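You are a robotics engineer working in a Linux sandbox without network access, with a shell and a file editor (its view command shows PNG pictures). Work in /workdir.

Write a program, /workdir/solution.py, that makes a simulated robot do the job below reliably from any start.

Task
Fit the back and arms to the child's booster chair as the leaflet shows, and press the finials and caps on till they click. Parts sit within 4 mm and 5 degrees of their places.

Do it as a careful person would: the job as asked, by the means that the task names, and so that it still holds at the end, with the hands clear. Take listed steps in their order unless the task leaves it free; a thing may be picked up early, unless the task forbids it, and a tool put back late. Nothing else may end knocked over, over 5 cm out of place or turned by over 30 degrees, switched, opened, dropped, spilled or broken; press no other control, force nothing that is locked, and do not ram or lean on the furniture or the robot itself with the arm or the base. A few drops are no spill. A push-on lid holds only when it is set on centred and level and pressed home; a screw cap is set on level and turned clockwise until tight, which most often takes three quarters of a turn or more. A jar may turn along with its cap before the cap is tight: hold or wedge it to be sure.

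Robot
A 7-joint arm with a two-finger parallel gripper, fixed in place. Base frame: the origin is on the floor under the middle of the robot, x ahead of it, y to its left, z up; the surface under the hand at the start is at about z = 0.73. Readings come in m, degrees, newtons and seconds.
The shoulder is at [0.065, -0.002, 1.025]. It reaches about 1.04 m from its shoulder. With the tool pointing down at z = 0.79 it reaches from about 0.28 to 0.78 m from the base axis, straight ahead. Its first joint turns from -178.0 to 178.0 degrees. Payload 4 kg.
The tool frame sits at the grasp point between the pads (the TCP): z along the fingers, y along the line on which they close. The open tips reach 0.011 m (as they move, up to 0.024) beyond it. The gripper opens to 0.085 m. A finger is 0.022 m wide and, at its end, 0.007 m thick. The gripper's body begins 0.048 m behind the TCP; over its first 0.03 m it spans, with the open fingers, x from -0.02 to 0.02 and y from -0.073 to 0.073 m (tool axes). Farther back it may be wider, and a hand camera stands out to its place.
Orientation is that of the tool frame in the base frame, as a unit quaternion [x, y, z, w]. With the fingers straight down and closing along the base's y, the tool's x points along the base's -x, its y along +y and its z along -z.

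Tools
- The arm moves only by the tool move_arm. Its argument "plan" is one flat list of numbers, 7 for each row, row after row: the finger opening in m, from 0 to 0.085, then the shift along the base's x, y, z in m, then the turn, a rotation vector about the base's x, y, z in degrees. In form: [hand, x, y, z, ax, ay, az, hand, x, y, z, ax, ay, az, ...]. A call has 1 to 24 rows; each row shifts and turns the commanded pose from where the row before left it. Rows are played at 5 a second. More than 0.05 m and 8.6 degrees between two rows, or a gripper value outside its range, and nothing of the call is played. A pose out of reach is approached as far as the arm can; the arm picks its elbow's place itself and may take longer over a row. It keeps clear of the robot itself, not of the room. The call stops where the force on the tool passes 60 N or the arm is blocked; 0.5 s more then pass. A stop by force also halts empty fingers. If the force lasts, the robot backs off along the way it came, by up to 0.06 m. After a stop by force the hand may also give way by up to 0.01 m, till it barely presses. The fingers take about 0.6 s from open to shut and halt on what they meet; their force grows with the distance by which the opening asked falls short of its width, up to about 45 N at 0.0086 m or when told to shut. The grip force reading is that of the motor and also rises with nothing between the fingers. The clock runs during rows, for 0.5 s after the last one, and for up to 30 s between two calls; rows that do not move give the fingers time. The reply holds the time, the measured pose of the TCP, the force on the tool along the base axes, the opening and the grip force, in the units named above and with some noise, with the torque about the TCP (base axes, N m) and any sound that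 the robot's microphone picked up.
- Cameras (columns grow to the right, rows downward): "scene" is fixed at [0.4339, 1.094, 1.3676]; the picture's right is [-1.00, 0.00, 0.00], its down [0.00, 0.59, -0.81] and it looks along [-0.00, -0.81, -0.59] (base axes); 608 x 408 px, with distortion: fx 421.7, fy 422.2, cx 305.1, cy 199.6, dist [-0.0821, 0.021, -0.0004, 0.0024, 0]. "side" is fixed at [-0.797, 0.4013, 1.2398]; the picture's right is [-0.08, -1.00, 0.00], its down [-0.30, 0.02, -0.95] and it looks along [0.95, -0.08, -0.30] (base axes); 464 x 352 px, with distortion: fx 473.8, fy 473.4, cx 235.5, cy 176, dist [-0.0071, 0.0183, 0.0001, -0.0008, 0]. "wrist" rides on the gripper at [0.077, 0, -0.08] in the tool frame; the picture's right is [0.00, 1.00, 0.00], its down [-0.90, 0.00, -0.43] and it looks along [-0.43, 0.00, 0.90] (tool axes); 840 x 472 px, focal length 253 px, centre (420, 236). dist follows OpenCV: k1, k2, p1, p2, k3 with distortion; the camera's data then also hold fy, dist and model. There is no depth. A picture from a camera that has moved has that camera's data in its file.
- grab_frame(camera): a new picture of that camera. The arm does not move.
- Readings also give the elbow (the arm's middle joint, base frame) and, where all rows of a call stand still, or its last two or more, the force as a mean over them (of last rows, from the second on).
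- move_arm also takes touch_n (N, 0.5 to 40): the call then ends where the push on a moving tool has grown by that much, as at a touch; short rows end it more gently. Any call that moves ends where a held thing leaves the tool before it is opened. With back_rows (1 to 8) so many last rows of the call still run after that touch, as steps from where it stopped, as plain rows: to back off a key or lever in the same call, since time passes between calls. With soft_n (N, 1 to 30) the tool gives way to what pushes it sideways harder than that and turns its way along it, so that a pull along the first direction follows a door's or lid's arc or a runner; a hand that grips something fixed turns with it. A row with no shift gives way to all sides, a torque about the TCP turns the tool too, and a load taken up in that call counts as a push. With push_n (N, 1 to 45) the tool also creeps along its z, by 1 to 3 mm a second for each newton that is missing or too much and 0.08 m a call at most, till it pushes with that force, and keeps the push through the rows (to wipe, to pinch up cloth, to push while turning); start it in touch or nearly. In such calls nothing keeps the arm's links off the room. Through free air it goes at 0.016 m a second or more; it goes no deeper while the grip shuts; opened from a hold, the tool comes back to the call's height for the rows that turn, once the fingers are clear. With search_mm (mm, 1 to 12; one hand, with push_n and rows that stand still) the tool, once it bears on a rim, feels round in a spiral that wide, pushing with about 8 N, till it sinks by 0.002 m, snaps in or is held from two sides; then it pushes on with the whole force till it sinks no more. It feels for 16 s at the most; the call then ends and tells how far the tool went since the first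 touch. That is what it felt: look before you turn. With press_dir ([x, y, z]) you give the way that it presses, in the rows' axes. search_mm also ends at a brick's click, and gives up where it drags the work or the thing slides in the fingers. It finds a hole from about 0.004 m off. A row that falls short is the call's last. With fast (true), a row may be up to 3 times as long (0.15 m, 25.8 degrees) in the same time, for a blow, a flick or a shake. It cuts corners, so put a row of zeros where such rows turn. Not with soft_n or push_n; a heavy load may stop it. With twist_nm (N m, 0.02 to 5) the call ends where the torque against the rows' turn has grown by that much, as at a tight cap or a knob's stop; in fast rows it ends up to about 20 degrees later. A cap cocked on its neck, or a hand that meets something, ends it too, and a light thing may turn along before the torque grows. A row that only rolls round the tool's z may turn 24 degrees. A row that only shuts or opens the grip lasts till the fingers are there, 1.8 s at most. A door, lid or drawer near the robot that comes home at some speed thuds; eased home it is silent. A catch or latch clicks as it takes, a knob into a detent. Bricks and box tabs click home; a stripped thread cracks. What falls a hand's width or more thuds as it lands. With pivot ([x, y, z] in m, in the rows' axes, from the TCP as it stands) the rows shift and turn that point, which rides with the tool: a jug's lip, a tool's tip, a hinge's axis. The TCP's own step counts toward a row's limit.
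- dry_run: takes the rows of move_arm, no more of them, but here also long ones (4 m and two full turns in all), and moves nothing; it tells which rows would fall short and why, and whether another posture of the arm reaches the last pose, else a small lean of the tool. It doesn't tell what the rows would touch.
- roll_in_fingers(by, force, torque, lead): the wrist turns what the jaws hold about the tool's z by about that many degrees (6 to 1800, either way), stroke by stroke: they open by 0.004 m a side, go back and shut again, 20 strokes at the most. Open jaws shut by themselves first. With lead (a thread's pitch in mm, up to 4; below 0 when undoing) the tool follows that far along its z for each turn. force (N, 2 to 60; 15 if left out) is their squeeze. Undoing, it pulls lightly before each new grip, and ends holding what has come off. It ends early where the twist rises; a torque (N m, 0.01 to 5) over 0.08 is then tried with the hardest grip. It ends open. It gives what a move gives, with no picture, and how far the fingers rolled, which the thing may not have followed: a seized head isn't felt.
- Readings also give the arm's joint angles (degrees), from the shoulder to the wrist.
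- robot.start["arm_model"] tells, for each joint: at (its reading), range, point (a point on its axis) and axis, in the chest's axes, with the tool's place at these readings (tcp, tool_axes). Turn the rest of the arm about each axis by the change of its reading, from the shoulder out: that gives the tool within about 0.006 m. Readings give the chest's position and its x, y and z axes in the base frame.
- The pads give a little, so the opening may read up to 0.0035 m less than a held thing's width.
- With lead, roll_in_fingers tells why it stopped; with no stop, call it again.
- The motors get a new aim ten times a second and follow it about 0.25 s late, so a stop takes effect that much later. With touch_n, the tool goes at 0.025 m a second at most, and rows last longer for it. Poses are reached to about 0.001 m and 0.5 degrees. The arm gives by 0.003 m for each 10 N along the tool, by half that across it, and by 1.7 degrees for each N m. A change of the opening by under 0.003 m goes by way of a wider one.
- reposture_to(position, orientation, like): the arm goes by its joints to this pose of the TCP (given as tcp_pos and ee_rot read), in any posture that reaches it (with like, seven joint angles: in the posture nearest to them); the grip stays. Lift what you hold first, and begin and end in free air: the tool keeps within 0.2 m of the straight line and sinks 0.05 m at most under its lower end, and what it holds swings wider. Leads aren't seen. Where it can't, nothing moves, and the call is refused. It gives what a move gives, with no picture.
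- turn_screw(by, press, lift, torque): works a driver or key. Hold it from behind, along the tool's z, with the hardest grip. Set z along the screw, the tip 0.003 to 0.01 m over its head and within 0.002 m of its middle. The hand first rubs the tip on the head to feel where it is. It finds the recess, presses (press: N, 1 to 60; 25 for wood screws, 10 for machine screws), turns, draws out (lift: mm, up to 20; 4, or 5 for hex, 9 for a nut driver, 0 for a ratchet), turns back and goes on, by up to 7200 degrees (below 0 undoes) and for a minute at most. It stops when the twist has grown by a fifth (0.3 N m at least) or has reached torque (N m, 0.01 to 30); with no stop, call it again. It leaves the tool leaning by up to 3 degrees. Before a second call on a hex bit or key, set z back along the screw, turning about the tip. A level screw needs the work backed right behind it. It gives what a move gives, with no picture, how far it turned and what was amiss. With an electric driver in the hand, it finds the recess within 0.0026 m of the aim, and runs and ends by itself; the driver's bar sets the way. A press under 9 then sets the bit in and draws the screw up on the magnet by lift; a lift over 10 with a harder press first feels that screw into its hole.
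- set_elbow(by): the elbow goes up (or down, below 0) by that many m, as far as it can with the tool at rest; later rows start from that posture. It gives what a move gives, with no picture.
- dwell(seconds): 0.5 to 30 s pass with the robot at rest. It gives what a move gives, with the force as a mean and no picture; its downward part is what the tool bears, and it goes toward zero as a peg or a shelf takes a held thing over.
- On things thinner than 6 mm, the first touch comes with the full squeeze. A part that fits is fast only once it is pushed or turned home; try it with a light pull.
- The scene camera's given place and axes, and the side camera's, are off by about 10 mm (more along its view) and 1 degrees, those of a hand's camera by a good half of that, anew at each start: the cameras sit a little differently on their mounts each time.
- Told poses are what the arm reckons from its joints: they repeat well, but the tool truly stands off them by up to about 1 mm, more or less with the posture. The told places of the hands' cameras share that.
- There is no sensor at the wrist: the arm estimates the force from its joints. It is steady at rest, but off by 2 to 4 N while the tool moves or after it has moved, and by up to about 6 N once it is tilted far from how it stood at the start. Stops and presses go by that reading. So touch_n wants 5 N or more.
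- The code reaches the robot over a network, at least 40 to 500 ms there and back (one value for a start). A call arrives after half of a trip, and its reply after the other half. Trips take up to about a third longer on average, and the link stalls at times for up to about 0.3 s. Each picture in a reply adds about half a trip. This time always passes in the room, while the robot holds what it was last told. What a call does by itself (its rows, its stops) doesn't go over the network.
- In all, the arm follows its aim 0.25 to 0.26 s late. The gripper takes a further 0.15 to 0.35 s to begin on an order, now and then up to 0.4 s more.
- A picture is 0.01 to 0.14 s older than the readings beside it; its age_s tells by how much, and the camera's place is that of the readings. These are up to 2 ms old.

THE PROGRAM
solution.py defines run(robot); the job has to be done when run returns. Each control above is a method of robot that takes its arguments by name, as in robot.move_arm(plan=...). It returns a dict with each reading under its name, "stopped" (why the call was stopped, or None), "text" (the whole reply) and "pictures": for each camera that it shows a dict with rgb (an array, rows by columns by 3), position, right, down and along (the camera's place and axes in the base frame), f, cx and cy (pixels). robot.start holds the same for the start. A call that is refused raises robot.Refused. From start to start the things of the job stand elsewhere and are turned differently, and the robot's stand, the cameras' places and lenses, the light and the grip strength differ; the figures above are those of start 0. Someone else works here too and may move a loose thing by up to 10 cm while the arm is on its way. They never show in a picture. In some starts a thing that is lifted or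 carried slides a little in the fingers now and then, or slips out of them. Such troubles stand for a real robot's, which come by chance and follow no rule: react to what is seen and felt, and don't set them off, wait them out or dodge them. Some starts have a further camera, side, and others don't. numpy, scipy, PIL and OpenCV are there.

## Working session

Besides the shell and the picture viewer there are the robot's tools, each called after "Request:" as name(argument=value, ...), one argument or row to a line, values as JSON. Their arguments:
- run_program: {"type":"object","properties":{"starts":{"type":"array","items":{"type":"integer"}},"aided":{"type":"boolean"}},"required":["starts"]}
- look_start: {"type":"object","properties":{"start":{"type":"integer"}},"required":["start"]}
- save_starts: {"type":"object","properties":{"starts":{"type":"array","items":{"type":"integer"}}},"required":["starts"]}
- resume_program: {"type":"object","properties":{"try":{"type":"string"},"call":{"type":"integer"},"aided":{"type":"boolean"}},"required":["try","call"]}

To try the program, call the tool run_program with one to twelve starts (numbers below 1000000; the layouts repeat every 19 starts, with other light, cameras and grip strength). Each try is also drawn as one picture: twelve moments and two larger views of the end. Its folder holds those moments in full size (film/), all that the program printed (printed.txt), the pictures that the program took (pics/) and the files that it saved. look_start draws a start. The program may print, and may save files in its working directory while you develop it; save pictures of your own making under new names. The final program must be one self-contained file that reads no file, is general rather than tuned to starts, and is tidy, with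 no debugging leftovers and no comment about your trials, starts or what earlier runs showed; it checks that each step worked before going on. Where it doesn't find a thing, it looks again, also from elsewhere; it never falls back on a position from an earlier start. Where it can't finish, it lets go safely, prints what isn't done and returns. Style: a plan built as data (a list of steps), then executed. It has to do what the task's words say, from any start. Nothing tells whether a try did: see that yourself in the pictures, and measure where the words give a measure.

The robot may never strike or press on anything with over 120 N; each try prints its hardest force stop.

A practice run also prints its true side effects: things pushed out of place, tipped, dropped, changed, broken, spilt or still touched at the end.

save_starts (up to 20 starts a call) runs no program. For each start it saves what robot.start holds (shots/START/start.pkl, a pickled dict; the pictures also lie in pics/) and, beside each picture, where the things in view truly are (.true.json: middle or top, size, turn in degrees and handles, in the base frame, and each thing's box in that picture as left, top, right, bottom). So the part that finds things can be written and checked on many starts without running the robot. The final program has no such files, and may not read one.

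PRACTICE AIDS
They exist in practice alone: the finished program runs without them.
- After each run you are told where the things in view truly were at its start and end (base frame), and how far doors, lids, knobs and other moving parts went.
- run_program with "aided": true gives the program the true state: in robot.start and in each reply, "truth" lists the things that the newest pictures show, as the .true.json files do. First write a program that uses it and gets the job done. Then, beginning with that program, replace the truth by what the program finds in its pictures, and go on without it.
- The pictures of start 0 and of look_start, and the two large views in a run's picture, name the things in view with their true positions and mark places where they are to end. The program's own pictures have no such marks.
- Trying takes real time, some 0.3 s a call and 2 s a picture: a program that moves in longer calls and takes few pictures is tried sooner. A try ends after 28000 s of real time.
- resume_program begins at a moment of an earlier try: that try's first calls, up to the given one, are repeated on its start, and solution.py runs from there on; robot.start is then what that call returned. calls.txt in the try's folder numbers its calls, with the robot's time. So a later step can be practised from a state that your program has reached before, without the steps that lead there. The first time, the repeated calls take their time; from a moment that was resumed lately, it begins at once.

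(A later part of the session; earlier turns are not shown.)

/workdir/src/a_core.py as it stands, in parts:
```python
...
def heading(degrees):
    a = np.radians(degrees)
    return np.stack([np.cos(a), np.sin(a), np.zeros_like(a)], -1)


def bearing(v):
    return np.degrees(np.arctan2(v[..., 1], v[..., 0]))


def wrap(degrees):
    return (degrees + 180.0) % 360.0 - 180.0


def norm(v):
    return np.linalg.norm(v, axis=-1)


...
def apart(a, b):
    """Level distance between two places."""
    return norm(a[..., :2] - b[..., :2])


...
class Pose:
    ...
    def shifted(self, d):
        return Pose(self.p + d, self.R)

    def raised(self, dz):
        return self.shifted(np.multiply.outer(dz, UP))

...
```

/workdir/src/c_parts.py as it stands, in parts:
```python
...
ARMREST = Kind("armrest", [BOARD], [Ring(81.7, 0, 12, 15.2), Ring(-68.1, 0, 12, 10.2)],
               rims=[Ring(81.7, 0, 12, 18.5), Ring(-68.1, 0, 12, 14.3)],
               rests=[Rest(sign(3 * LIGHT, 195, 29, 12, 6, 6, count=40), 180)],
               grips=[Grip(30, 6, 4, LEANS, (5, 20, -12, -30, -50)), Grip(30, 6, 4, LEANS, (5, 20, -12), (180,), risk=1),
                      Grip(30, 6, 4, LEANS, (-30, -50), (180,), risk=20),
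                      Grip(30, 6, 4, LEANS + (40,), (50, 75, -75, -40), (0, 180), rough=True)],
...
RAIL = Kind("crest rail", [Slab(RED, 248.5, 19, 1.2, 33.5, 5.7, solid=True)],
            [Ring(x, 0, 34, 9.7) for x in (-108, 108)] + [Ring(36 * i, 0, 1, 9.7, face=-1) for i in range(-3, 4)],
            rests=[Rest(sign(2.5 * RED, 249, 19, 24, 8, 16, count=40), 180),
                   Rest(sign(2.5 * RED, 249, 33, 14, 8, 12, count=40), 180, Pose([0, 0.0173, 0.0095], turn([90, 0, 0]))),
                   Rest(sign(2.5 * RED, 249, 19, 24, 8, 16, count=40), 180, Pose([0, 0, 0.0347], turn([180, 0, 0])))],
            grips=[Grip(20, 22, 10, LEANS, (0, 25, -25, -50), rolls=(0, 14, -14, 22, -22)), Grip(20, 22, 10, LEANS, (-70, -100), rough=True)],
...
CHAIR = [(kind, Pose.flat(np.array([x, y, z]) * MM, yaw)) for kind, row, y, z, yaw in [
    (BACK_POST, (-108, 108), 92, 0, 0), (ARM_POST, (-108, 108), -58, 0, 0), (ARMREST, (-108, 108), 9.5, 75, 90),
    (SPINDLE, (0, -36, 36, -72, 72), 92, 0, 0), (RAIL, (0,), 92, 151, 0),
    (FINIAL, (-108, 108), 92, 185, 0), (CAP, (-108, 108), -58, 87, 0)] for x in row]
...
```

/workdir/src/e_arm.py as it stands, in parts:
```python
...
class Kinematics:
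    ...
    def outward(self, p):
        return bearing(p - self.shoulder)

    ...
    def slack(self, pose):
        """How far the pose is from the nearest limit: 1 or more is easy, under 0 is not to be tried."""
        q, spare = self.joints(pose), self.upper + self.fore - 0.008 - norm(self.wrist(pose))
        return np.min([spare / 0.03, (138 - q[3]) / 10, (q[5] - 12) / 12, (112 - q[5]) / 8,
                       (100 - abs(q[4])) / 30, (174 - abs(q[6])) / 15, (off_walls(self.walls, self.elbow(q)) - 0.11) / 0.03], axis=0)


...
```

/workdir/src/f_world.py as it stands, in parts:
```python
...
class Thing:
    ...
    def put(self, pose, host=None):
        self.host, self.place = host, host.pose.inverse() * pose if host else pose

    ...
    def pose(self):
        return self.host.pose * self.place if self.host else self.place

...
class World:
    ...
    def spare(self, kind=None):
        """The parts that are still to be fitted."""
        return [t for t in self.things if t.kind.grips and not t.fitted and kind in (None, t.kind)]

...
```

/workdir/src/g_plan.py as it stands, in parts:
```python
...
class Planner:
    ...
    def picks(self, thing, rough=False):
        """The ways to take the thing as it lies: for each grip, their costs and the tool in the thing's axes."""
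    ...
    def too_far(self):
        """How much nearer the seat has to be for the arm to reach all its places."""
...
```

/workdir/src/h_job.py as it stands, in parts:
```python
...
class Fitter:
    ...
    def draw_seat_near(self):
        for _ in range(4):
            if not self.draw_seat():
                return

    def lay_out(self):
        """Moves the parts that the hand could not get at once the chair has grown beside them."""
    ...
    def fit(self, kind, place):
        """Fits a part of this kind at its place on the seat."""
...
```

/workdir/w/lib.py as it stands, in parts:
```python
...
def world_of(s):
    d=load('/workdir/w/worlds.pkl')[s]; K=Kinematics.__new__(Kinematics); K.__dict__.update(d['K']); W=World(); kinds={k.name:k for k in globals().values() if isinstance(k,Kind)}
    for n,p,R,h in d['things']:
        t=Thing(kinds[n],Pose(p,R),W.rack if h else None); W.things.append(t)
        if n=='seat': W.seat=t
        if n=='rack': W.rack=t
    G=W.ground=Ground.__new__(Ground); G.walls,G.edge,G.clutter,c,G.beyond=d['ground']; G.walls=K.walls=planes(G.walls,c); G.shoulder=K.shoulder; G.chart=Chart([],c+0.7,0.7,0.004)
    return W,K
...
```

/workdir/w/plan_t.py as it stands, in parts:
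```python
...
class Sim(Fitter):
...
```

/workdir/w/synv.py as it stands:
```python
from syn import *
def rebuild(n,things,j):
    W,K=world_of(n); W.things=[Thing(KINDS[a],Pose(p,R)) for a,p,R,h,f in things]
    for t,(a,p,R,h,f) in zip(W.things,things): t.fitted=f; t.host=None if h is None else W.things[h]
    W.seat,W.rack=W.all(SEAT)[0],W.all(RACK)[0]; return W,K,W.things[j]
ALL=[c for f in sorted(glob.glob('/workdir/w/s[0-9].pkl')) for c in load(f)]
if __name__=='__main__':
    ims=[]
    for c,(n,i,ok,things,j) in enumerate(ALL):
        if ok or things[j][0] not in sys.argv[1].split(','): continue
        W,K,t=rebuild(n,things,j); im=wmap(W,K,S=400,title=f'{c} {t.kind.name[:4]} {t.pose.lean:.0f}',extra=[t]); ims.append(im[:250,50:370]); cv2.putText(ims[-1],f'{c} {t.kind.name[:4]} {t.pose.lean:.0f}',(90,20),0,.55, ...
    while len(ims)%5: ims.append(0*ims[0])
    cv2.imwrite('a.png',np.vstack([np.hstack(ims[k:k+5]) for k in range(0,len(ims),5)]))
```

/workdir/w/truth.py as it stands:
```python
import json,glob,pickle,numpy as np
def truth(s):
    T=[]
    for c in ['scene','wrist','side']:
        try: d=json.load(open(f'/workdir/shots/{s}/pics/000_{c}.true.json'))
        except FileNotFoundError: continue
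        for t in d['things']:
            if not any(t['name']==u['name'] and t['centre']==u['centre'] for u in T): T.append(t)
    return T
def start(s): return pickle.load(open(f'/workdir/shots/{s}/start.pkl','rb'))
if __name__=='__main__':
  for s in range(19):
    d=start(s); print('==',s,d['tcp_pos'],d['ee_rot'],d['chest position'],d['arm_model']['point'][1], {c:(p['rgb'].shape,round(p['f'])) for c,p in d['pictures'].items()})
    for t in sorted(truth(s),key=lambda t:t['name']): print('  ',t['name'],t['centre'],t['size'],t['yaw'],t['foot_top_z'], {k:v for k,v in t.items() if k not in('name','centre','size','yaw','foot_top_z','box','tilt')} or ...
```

```bash
cd /workdir; cat src/f_world.py
```

```text
# --------------------------------------------------------------------------- what is where

SLIDE = np.array([0.006, 0.006, 0, 0, 0, 3.0])
SETTLED = np.array([0.004, 0.004, 0.0007, 0.15, 0.15, 2.0])
LEANING = np.array([0.0003, 0.0003, 0.0005, 1.0, 1.0, 0])
SEATED = np.array([0.002, 0.002, 0.001, 1.5, 1.5, 1.5])
FALLEN = np.array([0.004, 0.004, 0.003, 3.0, 3.0, 3.0])
ROLLED = np.array([0.004, 0.004, 0.0007, 0, 0, 15.0])


class Thing:
    """A part; one that sits in or on a host moves with it. An unsure one is to be looked at closely."""

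    def __init__(self, kind, pose, host=None):
        self.kind, self.fitted, self.unsure = kind, False, False
        self.put(pose, host)

    def put(self, pose, host=None):
        self.host, self.place = host, host.pose.inverse() * pose if host else pose

    @property
    def pose(self):
        return self.host.pose * self.place if self.host else self.place

    @property
    def balls(self):
        return self.pose.carry(self.kind.balls)

    @property
    def middle(self):
        return self.pose(self.kind.middle)

    @property
    def stands(self):
        """Whether it is a turned part on end, which a spin leaves alike."""
        return self.kind.round and abs(self.pose.R[2, 2]) > 0.7

    @property
    def level(self):
        """Its own axes; for a turned part that lies, axes on the table with x along it."""
        return Pose.flat(at_height(self.middle, TABLE), bearing(self.pose.R[:, 2])) if self.kind.round else self.pose

    def bounds(self, margin=0.0):
        balls = self.balls
        return (balls[:, :3] - balls[:, 3:]).min(0) - margin, (balls[:, :3] + balls[:, 3:]).max(0) + margin

    def distance(self, points):
        return self.kind.distance(self.pose.local(points))


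class Assembly:
    """A host with the parts that stand on it, as one shape in its axes; of the loose pegs in the rack, only the feet."""

    def __init__(self, host, parts):
        self.members, self.found = [(host.kind, Pose())] + [(part.kind, part.place) for part in parts], {}
        self.height = 0.04 if host.kind is RACK else np.inf

    def edges(self, eye):
        key = next((seen for seen in self.found if norm(eye - seen) < 0.02), tuple(eye))
        if key not in self.found:
            found = []
            for kind, place in self.members:
                points, normals, tints = kind.edges(place.local(eye))
                others = [at.carry(other.balls) for other, at in self.members[1:] if at is not place] + [np.zeros((0, 4))]
                points = place(points)
                keep = ~behind(np.vstack(others), eye, points) & ((not kind.grips) | (points[:, 2] > 0.002)) & (points[:, 2] < self.height)
                found.append((points[keep], normals[keep] @ place.R.T, tints[keep]))
            self.found[key] = [np.vstack(column) for column in zip(*found)]
        return self.found[key]


class Ground:
    """The table: its edges, the low clutter on it, and what stands in the way beyond the work."""

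    def __init__(self, views, things, shoulder):
        seat = things[0].pose.p
        self.chart = chart = Chart(views, seat, 0.7, 0.004)
        stack, middle = chart.stack(chart.points(TABLE)), chart.layer(TABLE + 0.01)
        known = np.min([t.distance(chart.points(TABLE + 0.005)) for t in things], axis=0)
        plain = (stack.mean(-1) > -0.9) & (stack @ RED < 0.3)
        pale, offset = np.where(plain, stack @ PALE, np.inf).min(0), chart.xy - seat[:2]
        seen = np.isfinite(pale)
        pale = np.clip(pale - np.median(pale[seen & (norm(offset) < 0.25)]), 0, 0.3) * (known > 0.02)

        def border(angle, cells):
            """The sharpest end of the wood across this direction, as (sharpness, angle, distance)."""
            bins = np.clip(offset[cells] @ heading(angle)[:2] / chart.cell + 0.5, 0, 170).astype(int)
            profile = np.bincount(bins, pale[cells], 171) / (np.bincount(bins, minlength=171) + 5)
            step = np.correlate(profile, np.array([-1, -1, -1, -3, -3, -3, 3, 3, 3, 1, 1, 1]) / 12)[20:]
            return step.max(), angle, (step.argmax() + 25.5) * chart.cell

        near = seen & (norm(offset) < 0.5)
        _, facing, depth = max(border(bearing(shoulder - seat) + a, near) for a in np.arange(-50, 50, 1.0))
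        inland, self.walls = depth - offset @ heading(facing)[:2], np.zeros((0, 3))
        strip = seen & (inland > 0.01) & (inland < 0.4)
        for side in (-90, 90):
            _, angle, length = border(facing + side, strip)
            within = length - offset @ heading(angle)[:2]
            if (pale[strip & (within < -0.01)] > 0.1).mean() > 0.85:
                self.walls = np.vstack([self.walls, at_height(heading(angle), length + seat @ heading(angle))])
        walled = off_walls(self.walls, chart.xy)
        on_table, shade = (inland > 0.01) & (walled > 0.01) & (known > 0.012), middle.mean(-1)
        dark = shade - cv2.medianBlur(np.uint8(np.clip(100 * shade + 128, 0, 255)), 75) / 100 + 1.28 < -0.3
        clutter = self.patches(on_table & dark & (abs(middle @ RED - 0.17) < 0.12) & (pale < 0.29), 2, 0.012) & (known > 0.022)
        foreign = self.patches(on_table & seen & (pale > 0.17) & (shade > -0.5) & (inland > 0.1) & ~clutter, 6, 0.008)
        out = chart.xy - shoulder[:2]
        radius, sector, begins = norm(out), (bearing(out) + 180).astype(int), np.full(361, np.inf)
        np.minimum.at(begins, sector[foreign], radius[foreign])
        self.clutter, self.beyond = self.signed(clutter), self.signed(radius >= begins[sector])
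        self.edge, self.shoulder = np.float32(np.min([inland, walled, self.beyond], axis=0)), shoulder

    def patches(self, cells, spur, area):
        """The large patches that these cells form, with gaps filled in and specks and spurs left out."""
        cells, filled = cells.astype(np.uint8), np.zeros(cells.shape, np.uint8)
        for operation, radius in ((cv2.MORPH_OPEN, 1), (cv2.MORPH_CLOSE, 7), (cv2.MORPH_OPEN, spur)):
            cells = cv2.morphologyEx(cells, operation, disc(radius))
        for contour in cv2.findContours(cells, cv2.RETR_EXTERNAL, cv2.CHAIN_APPROX_SIMPLE)[0]:
            if cv2.contourArea(contour) * self.chart.cell ** 2 > area:
                cv2.fillPoly(filled, [contour], 1)
        return filled > 0

    def signed(self, cells):
        """Distance to these cells, below zero within them."""
        outside, inside = (cv2.distanceTransform(m.astype(np.uint8), cv2.DIST_L2, 5) for m in (~cells, cells))
        return (np.minimum(outside, 250) - inside - np.sign(outside - inside) / 2) * np.float32(self.chart.cell)

    def distance(self, points):
        """How far these places are from all that; what stands beyond the work, as the leaflet does, leans back."""
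        wall, clutter = off_walls(self.walls, points), self.chart.read(self.clutter, points)
        height, outward = points[..., 2] - TABLE, unit(points[..., :2] - self.shoulder[:2])
        beyond = self.chart.read(self.beyond, points[..., :2] - 0.45 * (height[..., None] - 0.02) * outward)
        return np.min([wall, beyond, height, np.hypot(np.maximum(clutter, 0), np.maximum(height - 0.02, 0))], axis=0)

    def inland(self, points):
        """How far these places are from the table's edge and from clutter."""
        return np.minimum(self.chart.read(self.edge, points), self.chart.read(self.clutter, points))


class World:
    """What is known of the table and the things on it; while it is tidy, all parts lie as they were laid out."""

    def __init__(self):
        self.forget()

    def forget(self):
        self.things, self.mirages, self.mount, self.tidy = [], [], np.zeros(6), True
        self.seat = self.rack = self.ground = self.lost_at = None

    def all(self, kind):
        return [t for t in self.things if t.kind is kind]

    def guests(self, host):
        return [t for t in self.things if t.host is host]

    def spare(self, kind=None):
        """The parts that are still to be fitted."""
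        return [t for t in self.things if t.kind.grips and not t.fitted and kind in (None, t.kind)]

    def standing_at(self, pose):
        return next((t for t in self.things if t.kind.grips and norm(t.pose.p - pose.p) < 0.008), None)

    @contextmanager
    def imagining(self, more=(), less=()):
        real = self.things
        self.things = [t for t in (*real, *more) if t not in less]
        try:
            yield
        finally:
            self.things = real

    def gaps(self, balls, gaps, ignoring):
        points = balls[..., :3]
        for thing in self.things:
            if thing not in ignoring:
                low, high = thing.bounds(0.09)
                near = ((points > low) & (points < high)).all(-1)
                gaps[near] = np.minimum(gaps[near], thing.distance(points[near]))
        return np.minimum((gaps - balls[..., 3]).min(-1), 0.04)

    def clearance(self, balls, ignoring=()):
        """The least gap between the balls (last axis but one) and anything else."""
        return self.gaps(balls, self.ground.distance(balls[..., :3]), ignoring)

    def room(self, balls, ignoring=()):
        """The same for balls that lie on the table, with its edge counted in."""
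        return self.gaps(balls, self.ground.inland(balls[..., :3]), ignoring)

    def floor(self, points):
        """The height of the table, the rack or the seat under these places."""
        heights = np.full(points.shape[:-1], TABLE)
        for thing, slab in ((self.rack, RACK.solids[0]), (self.seat, PLANK), (self.seat, CUSHION)):
            over = (abs(thing.pose.local(points) - slab.middle)[..., :2] < slab.half[:2] + 0.002).all(-1)
            heights[over] = thing.pose.p[2] + slab.middle[2] + slab.half[2] + 0.001
        return heights

    def hiders(self, *ignoring):
        return np.vstack([t.balls for t in self.things if t not in ignoring] + [np.zeros((0, 4))])

    def fit(self, thing, views, doubt=None, reach=0.006, shade=None):
        """Unless told otherwise, a loose thing may have slid, and one that stands in a hole may lean."""
        kind, pose = thing.kind, thing.pose
        doubt = (LEANING if thing.host else SLIDE) if doubt is None else doubt
        shade = 0.5 * (kind in PEGS and thing.host is not self.rack) if shade is None else shade
        sunk = kind in PEGS and thing.host is not None
        return Fit(kind, pose, views, doubt * np.r_[np.ones(5), not thing.stands], reach, self.hiders(thing, thing.host),
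                   pose.p[2] + 0.002 if sunk else 0.0, frame=pose if thing.host else Pose(thing.middle), shade=shade)

    def follow(self, thing, views, reach=0.006):
        """The same for a part that may have moved; a bar whose ends don't show is sought along its length."""
        fit = self.fit(thing, views, reach=reach)
        if thing.kind.round or thing.host or fit.ends > 0.3:
            return fit
        with self.imagining(less=[thing]):
            other = self.fit(self.slid(thing, views, fit.pose), views, reach=reach)
        return other if other.ends > 0.4 and other.ends + other.support > fit.ends + fit.support + 0.4 else fit

    def fit_host(self, host, views, doubt=SLIDE, reach=0.005, ignoring=()):
        """The pose of the seat or the rack, by the parts on it as well."""
        parts = [t for t in self.guests(host) if t not in ignoring]
        return Fit(Assembly(host, parts), host.pose, views, doubt, reach, self.hiders(host, *parts))

    def find_seat(self, chart):
        fits = []
        for _, cushion in chart.search(*SEAT.rests[0][:2], SEAT_TOP, most=2):
            for quarter in range(4):
                guess = cushion.nudged([0, 0, 0, 0, 0, 90 * quarter]).nudged([0, 0.018, 0, 0, 0, 0])
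                fits.append(Fit(SEAT, guess, chart.views, 2 * SLIDE, 0.012, mount=None if self.mount.any() else self.mount))
                for view in chart.views:
                    view.pose = view.told.nudged(self.mount)
        best = max(fits, key=lambda fit: fit.support, default=None)
        if best is None or best.support < 0.5:
            return False
        if self.seat is None:
            self.seat = Thing(SEAT, best.pose)
            self.things.append(self.seat)
        self.seat.put(best.pose)
        return True

    def calibrate(self, views):
        """Puts the wrist camera's place right, so that all views agree on the seat."""
        for reach in (0.015, 0.005):
            fit = Fit(SEAT, self.seat.pose, views, 2 * SLIDE, reach, mount=self.mount)
            self.mount = fit.mount
            self.seat.put(fit.pose)
        return fit.support > 0.6

    def find_rack(self, chart):
        """Finds the rack by its holes and the pegs that still stand in them."""
        if self.rack is None:
            self.rack = Thing(RACK, Pose())
            self.things += [self.rack] + [Thing(kind, place, self.rack) for kind, place in RACK_HOLES]
        before, fits = self.rack.pose, []
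        signs = rack_signs([self.standing_at(before * place) for _, place in RACK_HOLES])
        for _, guess in [(0, before)] + chart.search(signs, 360, RACK_TOP, self.seat.distance(chart.points(RACK_TOP)) > 0.03, 3):
            self.rack.put(guess)
            fits.append(self.fit_host(self.rack, chart.views, reach=0.008))
        best = max(fits, key=lambda fit: (fit.support - 0.35) * fit.count)
        self.rack.put(best.pose if best.support > 0.35 else before)
        return best.support > 0.35

    def settle(self, thing, views):
        """Slides a loose thing, or leans one that stands in a hole, to where the views show it best; gives the score."""
        kind, pose, steps = thing.kind, thing.pose, np.linspace(-1, 1, 15)
        x, y, yaw = (v.ravel() for v in np.meshgrid(steps, steps, (0,) if thing.host or kind in KNOBS or thing.stands else (-3, -1.5, 0, 1.5, 3)))
        if thing.host:
            moves, pivot = Pose(np.zeros((len(x), 3)), hand(0, 4.5 * x, 4.5 * y) @ DOWN), Pose(pose.p - 0.01 * UP)
        else:
            moves, pivot = Pose.flat(np.column_stack([x, y, 0 * x]) * 0.014, yaw), Pose(thing.middle)
        poses, hidden = pivot * moves * (pivot.inverse() * pose), self.hiders(thing, thing.host)
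        clear = np.vstack([view.rate(kind, pose, poses, hidden, 0.0) for view in views])
        scores = clear.sum(0) / (len(clear) + 20)
        thing.put(poses[scores.argmax()], thing.host)
        return scores.max()

    def vacant(self, points, gap):
        return (np.min([t.distance(points) for t in self.things], axis=0) > gap) & (self.ground.chart.read(self.ground.edge, points) > -0.02)

    def free_holes(self, kind, exact=False):
        """The places in the rack and on the seat that would take a part of this kind, as (host, pose)."""
        takers = [kind] if exact or kind not in PEGS else PEGS if kind is SPINDLE else [BACK_POST, ARM_POST]
        places = [(host, host.pose * place) for host, holes in ((self.rack, RACK_HOLES), (self.seat, CHAIR))
                  for other, place in holes if other in takers]
        return [(host, pose) for host, pose in places if not self.standing_at(pose)]

    def find_loose(self, kind, chart):
        """One more part of this kind that lies on the table as it should; None if there is none."""
        places, rest = chart.points(TABLE + 0.012), kind.rests[0]
        allowed = self.vacant(places, 0.008) & (self.ground.inland(places) > -0.012)
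        things = [Thing(kind, pose) for _, guess in chart.search(rest.signs, rest.period, TABLE, allowed, 16 if kind in KNOBS else 8)
                  for pose in rest.ways(guess)]
        things.sort(key=lambda thing: -self.settle(thing, chart.views))
        best = max((self.fit(thing, chart.views, reach=0.003) for thing in things[:3]), key=lambda fit: fit.support, default=None)
        return Thing(kind, best.pose) if best and best.support > 0.68 else None

    def knob_landings(self, kind, rest, chart):
        """Where the chart may show a knob that rests so, on the table, the rack or the seat."""
        found = []
        for z in (TABLE, RACK_TOP, SEAT_TOP, CUSHION_TOP):
            places = chart.points(z + 0.01)
            allowed = self.vacant(places, 0.003) & (abs(self.floor(places) - z) < 0.005) & (self.ground.inland(places) > -0.012)
            found += [Thing(kind, pose * rest.pose) for _, pose in chart.search(rest.signs, 0, z, allowed, 10)]
        found.sort(key=lambda thing: -self.settle(thing, chart.views))
        return [Thing(kind, way) for thing in found[:3] for way in rest.ways(thing.pose * rest.pose.inverse())]

    def landings(self, kind, rest, chart):
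        """Where the chart may show a long part that rests so, at any height and slope."""
        found, best = [], []
        for z in np.linspace(TABLE, CUSHION_TOP, 6):
            places = chart.points(z + 0.01)
            found += [chart.climb(rest.signs, pose) for _, pose in chart.search(rest.signs, rest.period, z, self.vacant(places, 0.0), 4)]
        for _, pose in sorted(found, key=lambda f: -f[0]):
            if self.vacant((pose * rest.pose)(kind.balls[:, :3]), 0.0).mean() > 0.7 and all(norm(pose.p - b.p) > 0.015 for b in best):
                best.append(pose)
        things = [Thing(kind, way) for pose in best[:5] for way in rest.ways(pose)]
        things.sort(key=lambda thing: -self.settle(thing, chart.views))
        return things[:4] + [self.slid(thing, chart.views) for thing in things[:4]]

    def leanings(self, kind, chart):
        """Where the chart's views may show a peg at any slope, as it leans on the chair or the rack."""
        known, random = self.hiders(self.seat, self.rack) + [0, 0, 0, 0.001], np.random.default_rng(0)
        images = [view.ridges(known, self.ground) for view in chart.views]
        half, places = np.ptp(kind.balls[:, 2]) / 2, chart.points(TABLE)

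        def shown(points):
            return sum(view.sample(image, view.pixels(points)) for view, image in zip(chart.views, images))

        def rated(lines):
            points = lines[:, :1] + np.linspace(-half, half, 25)[:, None] * unit(lines[:, 1:])
            return np.where(points[..., 2] > self.floor(points), shown(points), -1).mean(1)

        near = (self.ground.inland(places) > 0) & (np.minimum(self.seat.distance(places), self.rack.distance(places)) < 0.12)
        points = (places[near][:, None] + np.outer(np.arange(0.005, 0.2, 0.005), UP)).reshape(-1, 3)
        points = points[np.argsort(-shown(points))[:9000]]
        points = points[self.vacant(points, 0.002) & (points[:, 2] > self.floor(points))][:2000]
        if not len(points):
            return []
        a, b = random.choice(points, (2, 50000))
        lines = np.stack([(a + b) / 2, half * unit(b - a)], 1)[abs(norm(a - b) / half - 1.3) < 0.7][:6000]
        scores, things = rated(lines), []
        while len(things) < 8 and scores.max(initial=0) > 0:
            best = lines[scores.argmax()]
            for spread in (0.006, 0.004, 0.003, 0.002, 0.001):
                tries = best + spread * (random.normal(size=(200, 2, 3)) + random.normal(size=(200, 1, 1)) * [3 * unit(best[1]), 0 * UP])
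                best = tries[np.argsort(-rated(tries))[:8]].mean(0)
            scores[(norm(np.cross(lines[:, 0] - best[0], unit(best[1]))) < 0.03) | (scores == scores.max())] = 0
            for R in (turn_onto(UP, side * unit(best[1])) for side in (1, -1)):
                things.append(self.slid(Thing(kind, Pose(best[0] - R @ kind.middle, R)), chart.views))
        return things

    def standings(self, kind, views, near):
        """Where the views may show a peg that stands on its end near this place."""
        def stood(p):
            return Pose(at_height(p, self.floor(p[None])[0] - 0.001 - kind.solids[0].z[0]))

        steps = np.linspace(-0.056, 0.056, 5)
        things = [Thing(kind, stood(near + [x, y, 0])) for x in steps for y in steps]
        things.sort(key=lambda thing: -self.settle(thing, views))
        return [Thing(kind, stood(thing.pose.p)) for thing in things if self.vacant(thing.middle, 0.008)][:2]

    def slid(self, thing, views, pose=None):
        """A long thing like this one, at the place along its length where its ends show best."""
        pose = pose or self.fit(thing, views, FALLEN, 0.004, 0.5).pose
        way, hidden = pose.R[:, 2 if thing.kind.round else 0], self.hiders()
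        poses = [pose.shifted(way * length) for length in np.arange(-0.1, 0.1, 0.005)]
        clear = [np.concatenate([view.match(thing.kind, pose, 0.002, hidden, 0.0, 0.0)[3] for view in views]) for pose in poses]
        return Thing(thing.kind, poses[np.argmax([(found - 0.45).sum() for found in clear])])

    def mirage(self, kind, pose):
        """Whether a close look has already shown that there is no such part at this pose."""
        return any(other.kind is kind and norm(other.middle - pose(kind.middle)) < 0.025 for other in self.mirages)

    def find_fallen(self, kind, views, middle, half, least):
        """One more part of this kind near the middle, however it has come to rest; None if none has the least support."""
        chart = Chart(views, middle, half, 0.004, self.hiders() * [1, 1, 1, 0.9])
        things = [Thing(kind, pose, host) for host, pose in self.free_holes(kind) if apart(pose.p, middle) < half]
        for thing in things:
            self.settle(thing, chart.views)
        if kind in PEGS:
            things += self.leanings(kind, chart)
        if kind in PEGS and self.lost_at is not None and apart(self.lost_at, middle) < half:
            things += self.standings(kind, views, self.lost_at)
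        for rest in kind.rests:
            things += (self.knob_landings if kind in KNOBS else self.landings)(kind, rest, chart)
        fits = [self.fit(thing, chart.views, None if thing.host else ROLLED if kind in KNOBS else FALLEN, 0.004, 0.5) for thing in things]
        self.debug = list(zip(things, fits))
        found = [(fit, thing) for fit, thing in zip(fits, things) if fit.support > least and not self.mirage(kind, fit.pose)]
        if not found:
            return None
        fit, thing = max(found, key=lambda f: max((f[0].support - 0.55) * f[0].count, f[0].support - 0.55))
        thing.put(fit.pose, thing.host)
        thing.unsure = True
        return thing

    def missing(self):
        kinds = [kind for kind, _ in CHAIR]
        return [kind for kind in (RAIL, ARMREST, FINIAL, CAP, *PEGS) for _ in range(kinds.count(kind) - len(self.all(kind)))]

    def take_stock(self, views):
        """Checks all that may have moved against these views, and looks for the parts that are missing."""
        chart = Chart(views, self.seat.pose.p, 0.52, 0.004)
        fit = self.fit(self.seat, views, 2 * SLIDE, 0.008)
        if fit.support > 0.6:
            self.seat.put(fit.pose)
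        elif not self.find_seat(chart):
            raise Trouble("the seat was not found")
        self.find_rack(chart)
        for thing in self.spare():
            if thing.host in (None, self.rack, self.seat):
                self.settle(thing, views)
                fit = self.follow(thing, views, 0.003)
                thing.put(fit.pose, thing.host)
                if fit.support < (0.35 if thing.host else 0.6) and fit.count > 30:
                    self.things.remove(thing)
        for kind in self.missing():
            thing = self.find_loose(kind, chart) if self.tidy and kind not in PEGS else None
            self.things += filter(None, [thing or self.find_fallen(kind, views, self.seat.pose.p, 0.52, 0.45)])
```

```bash
cd /workdir/w; cat plan_t.py; cat synr.py; cat lib.py; cat stat.py; time python3 plan_t.py 2>&1 | tail -40
```

```text
from lib import *
class Sim(Fitter):
    def __init__(s,W,K):
        s.world,s.kin,s.planner=W,K,Planner(W,K); s.log=[]; s.costs=[]; s.arm=FakeArm()
    def take(s,c):
        if c.cost>9 or c.thing.kind is RAIL: s.log.append(f'{c.thing.kind.name[:6]} {c.cost:.0f} {np.round(s.kin.polar(c.thing.pose*c.grasp)[[3,4,5]]).astype(int)}')
    def set_down(s,c):
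        c.thing.put(c.target,c.host)
        if c.host is not s.world.seat: s.log.append('park '+c.thing.kind.name[:3])
    def verify(s,t): t.fitted=True
    def shove(s,c):
        d=c.target.p-c.thing.pose.p; s.log.append(f'shove {c.thing.kind.name} {norm(d)*1000:.0f}@{wrap(bearing(d)-s.kin.outward(c.thing.pose.p)):.0f} r{c.grip.risk} c{c.cost:.0f}'); c.thing.put(c.target)
if __name__=='__main__':
  for n in [int(a) for a in sys.argv[1:]] or range(19):
    W,K=world_of(n); S=Sim(W,K); t=time.time()
    try:
        S.draw_seat_near(); S.lay_out()
        for k,p in CHAIR:
            if W.spare(k): S.fit(k,p)
    except Trouble as e: S.log.append('!!'+str(e))
    print(n,f'{time.time()-t:.0f}s','; '.join(S.log),flush=True)
from synv import *
part=int(sys.argv[1]); C=[c for c,a in enumerate(ALL) if not a[2] and a[3][a[4]][0]!='crest rail']
if len(sys.argv)>2: C=list(map(int,sys.argv[2:]))
for c in (C[part::2] if part<2 else C):
    n,i,ok,things,j=ALL[c]; W,K,t=rebuild(n,things,j); t0=time.time(); ok,log=solve(W,K,t,*CHAIR[i]); print(c,t.kind.name,'OK' if ok else 'STUCK',f'{time.time()-t0:.0f}s',log,flush=True)
import sys,glob,pickle,json,os,time
sys.path.insert(0,'/workdir/w')
from mont import mont
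from truth import truth,start
SRC=sorted(glob.glob('/workdir/src/*.py'))
import numpy as np; np.set_printoptions(suppress=True,linewidth=170)
for _f in SRC: exec(compile(open(_f).read(),_f,'exec'))
def mkview(l,mount=np.zeros(6)):
    v=View(l['pic'],mount,Pose(l['p'],l['R']).carry(hand_balls(l['gap']))); v.rgb=l['pic']['rgb']; v.name=l['name']; v.gap=l['gap']; return v
def load(f): return pickle.load(open(f,'rb'))
def survey(s,mount=np.zeros(6)):
    D=load(sorted(glob.glob(f'/workdir/runs/0[01][08]_start{s}/log.pkl'))[-1])
    return {l['name']:mkview(l,mount) for l in D['log']},D['start']
SV=[12,13,7,8,9,11,14,15,16,2,5,17]
def tr(s,n): return [t for t in truth(s%19) if n in t['name']]
def draw(view,items,k=3,pad=20,box=None,size=None,mask=True):
    """items: (kind,pose)"""
    E=[]
    for kind,pose in items:
        P,n,t=kind.edges(pose.local(view.pose.p)); E.append(view.pixels(pose(P)))
    E=np.vstack(E); H,W=view.rgb.shape[:2]
    if box is None:
        I=E[(E[:,0]>0)&(E[:,0]<W)&(E[:,1]>0)&(E[:,1]<H)]
        if not len(I): I=np.array([[0,0],[W,H]])
        box=(max(int(I[:,0].min()-pad),0),max(int(I[:,1].min()-pad),0),min(int(I[:,0].max()+pad),W),min(int(I[:,1].max()+pad),H))
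    if size: k=min(size[0]/(box[2]-box[0]),size[1]/(box[3]-box[1]))
    im=view.rgb[box[1]:box[3],box[0]:box[2],::-1].copy()
    if mask: im[view.free[box[1]:box[3],box[0]:box[2]]<0.5,0]|=64
    im=cv2.resize(im,None,fx=k,fy=k,interpolation=cv2.INTER_CUBIC)
    for p in (E-box[:2]+0.5)*k-0.5:
        if abs(p).max()<1e4: cv2.circle(im,(int(p[0]*16),int(p[1]*16)),14,(0,255,0),-1,cv2.LINE_AA,4)
    return im
def planes(w, c):
    if w.shape[1] == 3: return w
    if w.min() > 0.99: return np.zeros((0, 3))
    y, x = np.nonzero(abs(w) < 0.1); k = np.linalg.lstsq(np.column_stack([-(x * 0.004 + c[0]), -(y * 0.004 + c[1]), np.ones(len(x))]), w[y, x], rcond=None)[0]
    return k[None]
def world_of(s):
    d=load('/workdir/w/worlds.pkl')[s]; K=Kinematics.__new__(Kinematics); K.__dict__.update(d['K']); W=World(); kinds={k.name:k for k in globals().values() if isinstance(k,Kind)}
    for n,p,R,h in d['things']:
        t=Thing(kinds[n],Pose(p,R),W.rack if h else None); W.things.append(t)
        if n=='seat': W.seat=t
        if n=='rack': W.rack=t
    G=W.ground=Ground.__new__(Ground); G.walls,G.edge,G.clutter,c,G.beyond=d['ground']; G.walls=K.walls=planes(G.walls,c); G.shoulder=K.shoulder; G.chart=Chart([],c+0.7,0.7,0.004)
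    return W,K
KINDS={k.name:k for k in list(globals().values()) if isinstance(k,Kind)}
class FakeArm(Arm):
    pose=gap=None
    def __init__(s): pass
def dev(run):
    f=glob.glob(f'/workdir/runs/{run}/dev.pkl'); assert len(f)==1,f
    return dict(load(f[0]),bin=f[0][:-3]+'bin')
def devworld(D,d):
    W=World(); W.mount=d['mount']; A=FakeArm(); A.pose=Pose(*d['tool']); A.gap=d['gap']; W.arm=A
    W.things=[Thing(KINDS[n],Pose(p,R)) for n,p,R,h,x in d['things']]
    for t,(n,p,R,h,x) in zip(W.things,d['things']): t.host=None if h is None else A if h=='arm' else W.things[h]; t.__dict__.update(x)
    W.seat=next(iter(W.all(SEAT)),None); W.rack=next(iter(W.all(RACK)),None); W.held=next(iter(W.guests(A)),None)
    if D['ground']:
        G=W.ground=Ground.__new__(Ground); G.walls,G.edge,G.clutter,c=D['ground'][:4]; G.shoulder=d['kin']['shoulder']; G.beyond=D['ground'][4] if len(D['ground'])>4 else G.walls; G.walls=planes(G.walls,c); G.chart=Chart([],c+0.7,0.7,0.004)
    W.tidy=False; A.held_by=W.held and W.held.kind.grips[d.get('grip') or 0]
    W.kin=Kinematics.__new__(Kinematics); W.kin.__dict__.update(d['kin']); W.kin.walls=W.ground.walls if W.ground else np.zeros((0,3))
    return W
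def devview(D,i,mount=None):
    P=D['pics'][i]; pic=dict(P['cam'],rgb=cv2.imdecode(np.fromfile(D['bin'],np.uint8,P['png'][1],offset=P['png'][0]) if isinstance(P['png'],tuple) else P['png'],1)); W=devworld(D,P['state'])
    if P['tool'][0] is not None: W.arm.pose=Pose(P['tool'][0],Rotation.from_quat(P['tool'][1]).as_matrix())
    v=View(pic,W.mount if mount is None else mount,W.arm.pose.carry(hand_balls(W.arm.gap))) if P['camera']=='wrist' else View(pic)
    v.rgb=pic['rgb']; return v,W
import sys,glob,re
for d in sorted(glob.glob(f'/workdir/runs/{sys.argv[1]}_*')):
    L=open(d+'/dev.txt').read().splitlines()
    c=lambda s: sum(s in l for l in L)
    print(d.split('/')[-1], 'take',c('== take'),'lower',c('== lower'),'rearr',c('== rearrange'),'pull',c('== shove'),'search',c('== search'),'close',c('== look_closely'),'push',c('== push_home'),'drop',c('FORCED'),'pics',c(' PIC '),'|',L[-1][:11])
    for i,l in enumerate(L):
        if '!! ' in l and '!! ' not in L[i-1]: print('    ',l[:130])
0 32s park cap; shove seat 30@-178 r0 c1; park fin; shove seat 80@-177 r0 c10; shove seat 50@-177 r0 c10; park cap; shove seat 45@93 r0 c10; park cap; shove seat 20@87 r0 c10; shove seat 20@84 r0 c10; park arm; shove seat 20@82 r0 c10; park fin; shove seat 20@79 r0 c10; park fin; shove seat 20@77 r0 c10; shove seat 20@74 r0 c10; park cap; shove seat 20@71 r0 c10; crest  12 [26 10 22]
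1 6s armres 27 [40  0  0]; park arm; armres 26 [86 20  0]; crest  2 [25 10  0]
2 3s crest  3 [ 31 -10   0]
3 6s park fin; park fin; shove seat 50@-179 r0 c1; crest  3 [40 10  0]
4 6s armres 13 [-82 -10   0]; park arm; crest  2 [19 10  0]
5 7s park fin; park fin; park cap; shove seat 165@180 r0 c3; crest  2 [ 5 10  0]
6 43s park fin; park cap; park cap; shove seat 120@164 r0 c2; shove seat 10@168 r0 c10; park fin; park fin; shove seat 80@78 r0 c10; armres 35 [-21  20   0]; park arm; park cap; park cap; shove seat 80@70 r0 c10; park fin; shove seat 25@63 r0 c10; shove seat 10@151 r0 c10; park fin; shove seat 80@60 r0 c10; park cap; shove seat 10@46 r0 c11; shove seat 15@45 r0 c12; shove seat 10@142 r0 c10; shove seat 15@60 r0 c11; shove seat 25@-129 r0 c1; armres 28 [30  0  0]; park arm; armres 27 [86 30  0]; park arm; crest  11 [23 10 22]
7 8s armres 18 [-12  30   0]; park arm; park fin; park fin; shove seat 110@162 r0 c2; crest  7 [16 10 14]
8 3s crest  2 [10 10  0]
9 4s crest  8 [24 10 14]
10 6s park fin; park arm; crest  10 [ 26 -10  14]
11 7s crest  4 [-76  20   0]; finial 9 [-63 -10   0]; park fin
12 7s park arm; !!there is no way to bring the armrest to its place
13 13s park fin; park cap; shove seat 125@-176 r0 c2; crest  11 [36  0 14]; park cre; crest  2 [31 10  0]
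14 4s shove armrest 35@167 r0 c14; armres 14 [76 10  0]; crest  7 [29  0 14]
15 6s park fin; park fin; shove seat 130@159 r0 c1; crest  6 [25 10 14]
16 7s park fin; shove seat 25@-176 r0 c1; shove armrest 60@170 r0 c9; park arm; crest  3 [33 10  0]
17 6s park fin; park cap; shove seat 100@-178 r0 c1; armres 10 [-38  10   0]; crest  6 [26  0 14]
18 5s shove seat 30@169 r0 c1; armres 9 [63 30  0]; park arm; crest  7 [16 10 14]
real	2m59.459s
user	3m0.712s
sys	0m0.259s
```

```bash
cd /workdir/w; cat > t.py <<'E'
from plan_t import *
for n in map(int,sys.argv[1:]):
    W,K=world_of(n); S=Sim(W,K)
    print(n,'walls',K.walls,'shoulder',K.shoulder,'seat',W.seat.pose.p,W.seat.pose.yaw,'out',K.outward(W.seat.pose.p),'r',apart(W.seat.pose.p,K.shoulder),'too_far',S.planner.too_far())
    seat=W.seat.pose
    for length in (0,0.03,0.06,0.12):
        nearer = seat.shifted(-length * heading(K.outward(seat.p)))
        out=[]
        for kind,place in CHAIR:
            poses=nearer * place * kind.spins[None] * kind.grips[0].holds[:, None]
            sl=K.slack(poses.raised(kind.stages[0]))[(poses.R[..., 2, 2] < -0.93)].max()
            w=K.walls; K.walls=np.zeros((0,3)); s0=K.slack(poses.raised(kind.stages[0]))[(poses.R[..., 2, 2] < -0.93)].max(); K.walls=w
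            out.append(f'{kind.name[:4]} {sl:.1f}/{s0:.1f}')
        print('  ',length,*out)
E
python3 t.py 0 6 12; diff src_old8/g_plan.py ../src/g_plan.py | grep '^<' | head -80
```

```text
0 walls [[ 0.70404059 -0.71015973  0.39407038]] shoulder [0.0602 0.     1.025 ] seat [0.44961773 0.42874687 0.776     ] -39.823243464017814 out 47.75208719082111 r 0.5791977592039486 too_far 0.01
   0 back 3.2/3.2 back 3.3/3.3 arm  3.3/3.3 arm  3.3/3.3 armr 3.3/3.3 armr 3.3/3.3 spin 3.3/3.3 spin 3.3/3.3 spin 3.2/3.2 spin 3.3/3.3 spin 3.2/3.2 cres -0.1/-0.1 fini 3.2/3.2 fini 3.0/3.0 cap 3.3/3.3 cap 3.3/3.3
   0.03 back 3.2/3.2 back 3.2/3.2 arm  3.3/3.3 arm  3.3/3.3 armr 3.3/3.3 armr 3.3/3.3 spin 3.1/3.1 spin 3.1/3.1 spin 3.1/3.1 spin 3.1/3.1 spin 3.2/3.2 cres 0.8/0.8 fini 3.2/3.2 fini 3.3/3.3 cap 3.3/3.3 cap 3.3/3.3
   0.06 back 3.3/3.3 back 3.3/3.3 arm  3.3/3.3 arm  3.3/3.3 armr 3.3/3.3 armr 3.3/3.3 spin 3.3/3.3 spin 3.3/3.3 spin 3.3/3.3 spin 3.3/3.3 spin 3.3/3.3 cres 1.7/1.7 fini 3.2/3.2 fini 3.3/3.3 cap 3.3/3.3 cap 3.3/3.3
   0.12 back 3.3/3.3 back 3.3/3.3 arm  3.3/3.3 arm  3.3/3.3 armr 3.3/3.3 armr 3.3/3.3 spin 3.3/3.3 spin 3.3/3.3 spin 3.3/3.3 spin 3.3/3.3 spin 3.3/3.3 cres 3.2/3.2 fini 3.3/3.3 fini 3.3/3.3 cap 3.3/3.3 cap 3.3/3.3
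6 walls [[ 0.71278789 -0.70137965  0.34813805]] shoulder [ 0.0601 -0.0001  1.0247] seat [0.47000012 0.51451784 0.776     ] -136.6116972792922 out 51.462201069862985 r 0.6579130882263869 too_far 0.095
   0 back 1.2/1.2 back 3.3/3.3 arm  1.3/1.3 arm  3.3/3.3 armr -2.7/-2.7 armr 3.3/3.3 spin 3.2/3.2 spin 3.3/3.3 spin 3.3/3.3 spin 2.4/2.4 spin 3.3/3.3 cres 3.3/3.3 fini 0.7/0.7 fini 3.3/3.3 cap 1.3/1.3 cap 3.3/3.3
   0.03 back 2.1/2.1 back 3.3/3.3 arm  2.2/2.2 arm  3.3/3.3 armr -1.8/-1.8 armr 3.3/3.3 spin 3.3/3.3 spin 3.2/3.2 spin 3.3/3.3 spin 3.3/3.3 spin 3.3/3.3 cres 3.3/3.3 fini 1.6/1.6 fini 3.3/3.3 cap 2.3/2.3 cap 3.3/3.3
   0.06 back 3.1/3.1 back 3.3/3.3 arm  3.2/3.2 arm  3.3/3.3 armr -0.9/-0.9 armr 3.3/3.3 spin 3.3/3.3 spin 3.3/3.3 spin 3.3/3.3 spin 3.3/3.3 spin 3.3/3.3 cres 3.3/3.3 fini 2.5/2.5 fini 3.3/3.3 cap 3.2/3.2 cap 3.3/3.3
   0.12 back 3.1/3.1 back 3.3/3.3 arm  3.2/3.2 arm  3.3/3.3 armr 1.0/1.0 armr 3.3/3.3 spin 3.3/3.3 spin 3.3/3.3 spin 3.3/3.3 spin 3.3/3.3 spin 3.3/3.3 cres 3.3/3.3 fini 3.3/3.3 fini 3.3/3.3 cap 3.3/3.3 cap 3.3/3.3
12 walls [[ 0.70238787 -0.7117944   0.39299203]] shoulder [ 0.06   -0.0001  1.0248] seat [0.43170091 0.42179237 0.776     ] -120.89741921130238 out 48.618898815222394 r 0.5622763861285061 too_far 0.0
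   0 back 3.3/3.3 back 3.3/3.3 arm  3.0/3.0 arm  3.3/3.3 armr 0.3/0.3 armr 3.3/3.3 spin 3.3/3.3 spin 3.3/3.3 spin 3.3/3.3 spin 3.2/3.2 spin 3.3/3.3 cres 3.3/3.3 fini 2.8/2.8 fini 3.3/3.3 cap 3.0/3.0 cap 3.3/3.3
   0.03 back 3.3/3.3 back 3.3/3.3 arm  3.3/3.3 arm  3.3/3.3 armr 1.2/1.2 armr 3.3/3.3 spin 3.3/3.3 spin 3.3/3.3 spin 3.3/3.3 spin 3.3/3.3 spin 3.3/3.3 cres 3.3/3.3 fini 3.3/3.3 fini 3.3/3.3 cap 3.3/3.3 cap 3.3/3.3
   0.06 back 3.3/3.3 back 3.3/3.3 arm  3.3/3.3 arm  3.3/3.3 armr 2.1/2.1 armr 3.3/3.3 spin 3.3/3.3 spin 3.3/3.3 spin 3.3/3.3 spin 3.3/3.3 spin 3.3/3.3 cres 3.3/3.3 fini 3.3/3.3 fini 3.3/3.3 cap 3.3/3.3 cap 3.3/3.3
   0.12 back 3.3/3.3 back 3.3/3.3 arm  3.3/3.3 arm  3.3/3.3 armr 3.3/3.3 armr 3.3/3.3 spin 3.3/3.3 spin 3.3/3.3 spin 3.3/3.3 spin 3.3/3.3 spin 3.3/3.3 cres 3.3/3.3 fini 3.3/3.3 fini 3.3/3.3 cap 3.3/3.3 cap 3.3/3.3
<         picks = []
<         for grip in thing.kind.grips:
<             if rough or not grip.rough:
<                 aimed = thing.pose * thing.kind.spins[None] * grip.grasps[:, None]
<                 poses, slope = self.over_floor(aimed, grip), abs(aimed.R[..., 2, :])
<                 corner = [0.011, 0 if thing.kind.round else -grip.width / 2, fingertip(grip.width) - grip.depth]
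<                 bite = slope @ corner - (poses.p - aimed.p)[..., 2]
<                 costs = self.cost(poses, grip.opening, 0.05, wanted=(bite > 0.002) & (slope[..., 1] < 0.51))
<                 costs += grip.costs[:, None] + 40 * slope[..., 1] ** 2
<                 ways = np.nonzero(costs.min(1) < np.inf)[0]
<                 best = ways, costs[ways].argmin(1)
<                 grasps = thing.pose.inverse() * poses[best]
<                 holds = thing.kind.spins[best[1]] * grip.holds[ways]
<                 holds = holds.shifted((poses.p - aimed.p)[best] @ thing.pose.R)
<                 picks += [(grip, costs[best], grasps, holds)] * bool(len(ways))
<         return picks
<     def pulling(self, thing, length):
<         """The best way to hook the thing and draw it this far toward the robot, or as far as there is room."""
<         world, choices, inward = self.world, [], unit((self.kin.shoulder - thing.pose.p) * [1, 1, 0])
<         others = [t for t in world.things if t is thing or (thing.kind is SEAT and t.host is None and t.kind.grips)]
<         for hook in thing.kind.hooks:
<             tool = thing.pose * hook
<             outline = np.pad(thing.pose(thing.kind.solids[0].rim) * [1, 1, 0] + (TABLE + 0.008) * UP, ((0, 0), (0, 1)))
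<             for swerve in (0, 8, -8, 16, -16):
<                 way = -heading(bearing(tool.R[:, 0]) + swerve)
<                 if way @ inward > 0.6:
<                     shifts = np.outer(np.arange(0, length / (way @ inward) + 0.005, 0.005), way)
<                     costs = self.cost(Pose.flat(shifts, 0 * shifts[:, 0]) * tool, HOOK_OPENING, 0.05, [thing])
<                     outlines = outline + np.pad(shifts, ((0, 0), (0, 1)))[:, None]
<                     room = world.gaps(outlines, np.ones(outlines.shape[:2]), others)
<                     overhang = -world.ground.chart.read(world.ground.edge, outlines).min(1)
<                     wanted = min(room[0], 0.006 if thing.kind is SEAT else 0.035)
<                     free = np.cumprod(np.isfinite(costs) & (room >= wanted) & (overhang < 0.01)).sum()
<                     if free > 2:
<                         cost = costs[:free].max() + (swerve / 12) ** 2 + (len(shifts) - free) + 4 * (hook.p[2] < -0.01)
<                         choices.append(Choice(cost, thing, thing.pose.shifted(shifts[free - 1]), hook))
```

```bash
cd /workdir/w; cat > t.py <<'E'
from plan_t import *
for n in range(19):
    W,K=world_of(n); S=Sim(W,K); out=[]
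    for t in W.spare():
        if t.kind in (RAIL,ARMREST) or t.host is None or 1:
            a=min((c.min() for _,c,*_ in S.planner.picks(t,rough=False)),default=np.inf); a2=min((c.min() for _,c,*_ in S.planner.picks(t,rough=True)),default=np.inf)
            w=K.walls; K.walls=np.zeros((0,3)); b=min((c.min() for _,c,*_ in S.planner.picks(t,rough=False)),default=np.inf); K.walls=w
            if a>b+0.3 or a==np.inf: out.append(f'{t.kind.name} {a:.1f}({a2:.1f})/{b:.1f}')
    print(n,*out,sep='; ')
E
python3 t.py
```

```text
0; crest rail inf(inf)/inf
1
2
3
4; armrest inf(10.9)/inf
5
6; crest rail inf(inf)/inf
7; armrest inf(9.5)/inf
8
9
10; crest rail inf(inf)/inf; armrest inf(5.5)/inf
11; cap 1.5(1.5)/0.6
12; armrest inf(inf)/inf
13
14; armrest inf(inf)/inf
15; cap inf(inf)/inf
16; armrest inf(inf)/inf
17
18; crest rail inf(10.5)/10.6; armrest inf(inf)/inf
```

```bash
cd /workdir/w; sed -i "s#SRC=sorted(glob.glob('/workdir/src/\*.py'))#SRC=sorted(glob.glob(os.environ.get('SRC','/workdir/src')+'/*.py'))#" lib.py; cat > plan_old.py <<'E'
from plan_t import *
def pull(s,c):
    d=c.target.p-c.thing.pose.p; s.log.append(f'pull {c.thing.kind.name} {norm(d)*1000:.0f}@{wrap(bearing(d)-s.kin.outward(c.thing.pose.p)):.0f} c{c.cost:.0f}'); c.thing.put(c.target)
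Sim.pull=pull
for n in map(int,sys.argv[1:]):
    W,K=world_of(n); S=Sim(W,K); t=time.time()
    try:
        S.draw_seat_near(); S.lay_out()
        for k,p in CHAIR:
            if W.spare(k): S.fit(k,p)
    except Trouble as e: S.log.append('!!'+str(e))
    print(n,f'{time.time()-t:.0f}s','; '.join(S.log),flush=True)
E
SRC=/workdir/w/src_old9 python3 plan_old.py 0 6 12 14 16 18; sed -n '/def pull/,/def lay_out/p' src_old9/h_job.py; cat t2.py | head -40
```

```text
0 11s park cap; pull seat 30@-178 c0; pull seat 65@-177 c0; park fin; pull seat 65@-177 c0; crest  12 [26 10 22]
6 10s park fin; park cap; pull seat 115@172 c0; pull seat 15@170 c10; crest  11 [23 10 22]
12 7s park cap; pull seat 65@-170 c0; pull armrest 75@-170 c7; crest  2 [18 10  0]
14 4s pull armrest 30@167 c16; armres 15 [76 10  0]; crest  7 [29  0 14]
16 8s park fin; pull seat 25@-176 c0; pull armrest 60@170 c10; park arm; crest  3 [33 10  0]
18 6s pull seat 30@169 c0; armres 9 [63 30  0]; park arm; crest  7 [16 10 14]
    def pull(self, choice):
        """Draws a thing over the table with two fingers hooked behind it."""
        arm, thing = self.arm, choice.thing
        shift = choice.target.p - thing.pose.p
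        self.approach(thing, choice.grasp, choice.grip.opening)
        start, slack = arm.aim, 0.008 * unit(shift)
        hooked = start.shifted(slack - 0.006 * UP * (choice.grasp.p[2] > 0))
        arm.feel(hooked, hooked.shifted(shift), newtons=35.0, step=0.005)
        thing.put(thing.pose.shifted((arm.pose.p - hooked.p) * [1, 1, 0]))
        arm.feel(Pose(at_height(arm.aim.p - slack, start.p[2] + 0.006), start.R), newtons=30.0)
        arm.rise(0.045)
        self.search()

    def rearrange(self, thing, target, ghosts=()):
        """Moves a part to where it is handier for its way to the target, and clear of the ghosts; False if it can't."""
        picks = self.planner.picks(thing, rough=True)
        with self.world.imagining(ghosts):
            choice = self.planner.parking(thing, picks, target)
        if choice.cost < np.inf:
            self.take(choice)
            self.set_down(choice)
        elif self.held:
            self.set_down(self.origin)
        elif (choice := self.planner.pulling(thing, 0.1)).cost < np.inf:
            self.pull(choice)
        else:
            return False
        return True

    def unblock(self, thing):
        """Moves another part away from one that the hand can't get at; False if it can't."""
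        other, keep_clear = self.planner.blocker(thing), Thing(SEAT, Pose(at_height(thing.middle, SEAT_TOP)))
        return other is not None and self.rearrange(other, self.world.seat.pose * first_place(other.kind), [keep_clear])

    def draw_seat_from(self, thing):
        """Pulls the seat away from a part behind it that the hand can't get at; False if it can't."""
        behind_seat = apart(thing.middle, self.kin.shoulder) > apart(self.world.seat.pose.p, self.kin.shoulder) + 0.1
        return behind_seat and not self.planner.picks(thing, rough=True) and self.draw_seat(0.06)

    def draw_seat(self, length):
        """Pulls the seat nearer by up to this length, after clearing its way; False if there is no room for that."""
        world, seat = self.world, self.world.seat
        for _ in range(8):
            choice = self.planner.pulling(seat, length)
            if choice.cost == np.inf:
                return False
            ghosts = [Thing(SEAT, Pose(p, seat.pose.R)) for p in np.linspace(seat.pose.p, choice.target.p, 3)[1:]]
            ghosts += [Thing(kind, choice.target * place) for kind, place in CHAIR if kind not in KNOBS]
            for thing in world.spare():
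                gaps = [(host.distance(thing.balls[:, :3]) - thing.balls[:, 3]).min() for host in (seat, *ghosts[:2])]
                if thing.host is None and min(gaps[1:]) < min(gaps[0] - 0.002, 0.015):
                    if not self.rearrange(thing, choice.target * first_place(thing.kind), ghosts):
                        return False
                    break
            else:
                self.pull(choice)
                return True
        return False

    def draw_seat_near(self):
        for _ in range(4):
            length = self.planner.too_far()
            if not length or not self.draw_seat(length + 0.015):
                return

    def lay_out(self):
from lib import *
from maps import wmap
ims=[]
for a in sys.argv[1:]:
    run,i=a.split(':'); D=dev(run); W=devworld(D,D['states'][int(i)]); K=W.kin
    ims.append(wmap(W,K,S=560,title=a,extra=[t for t in W.spare() if t.kind in PEGS and t.host is None]))
cv2.imwrite('a.png',np.hstack(ims))
```

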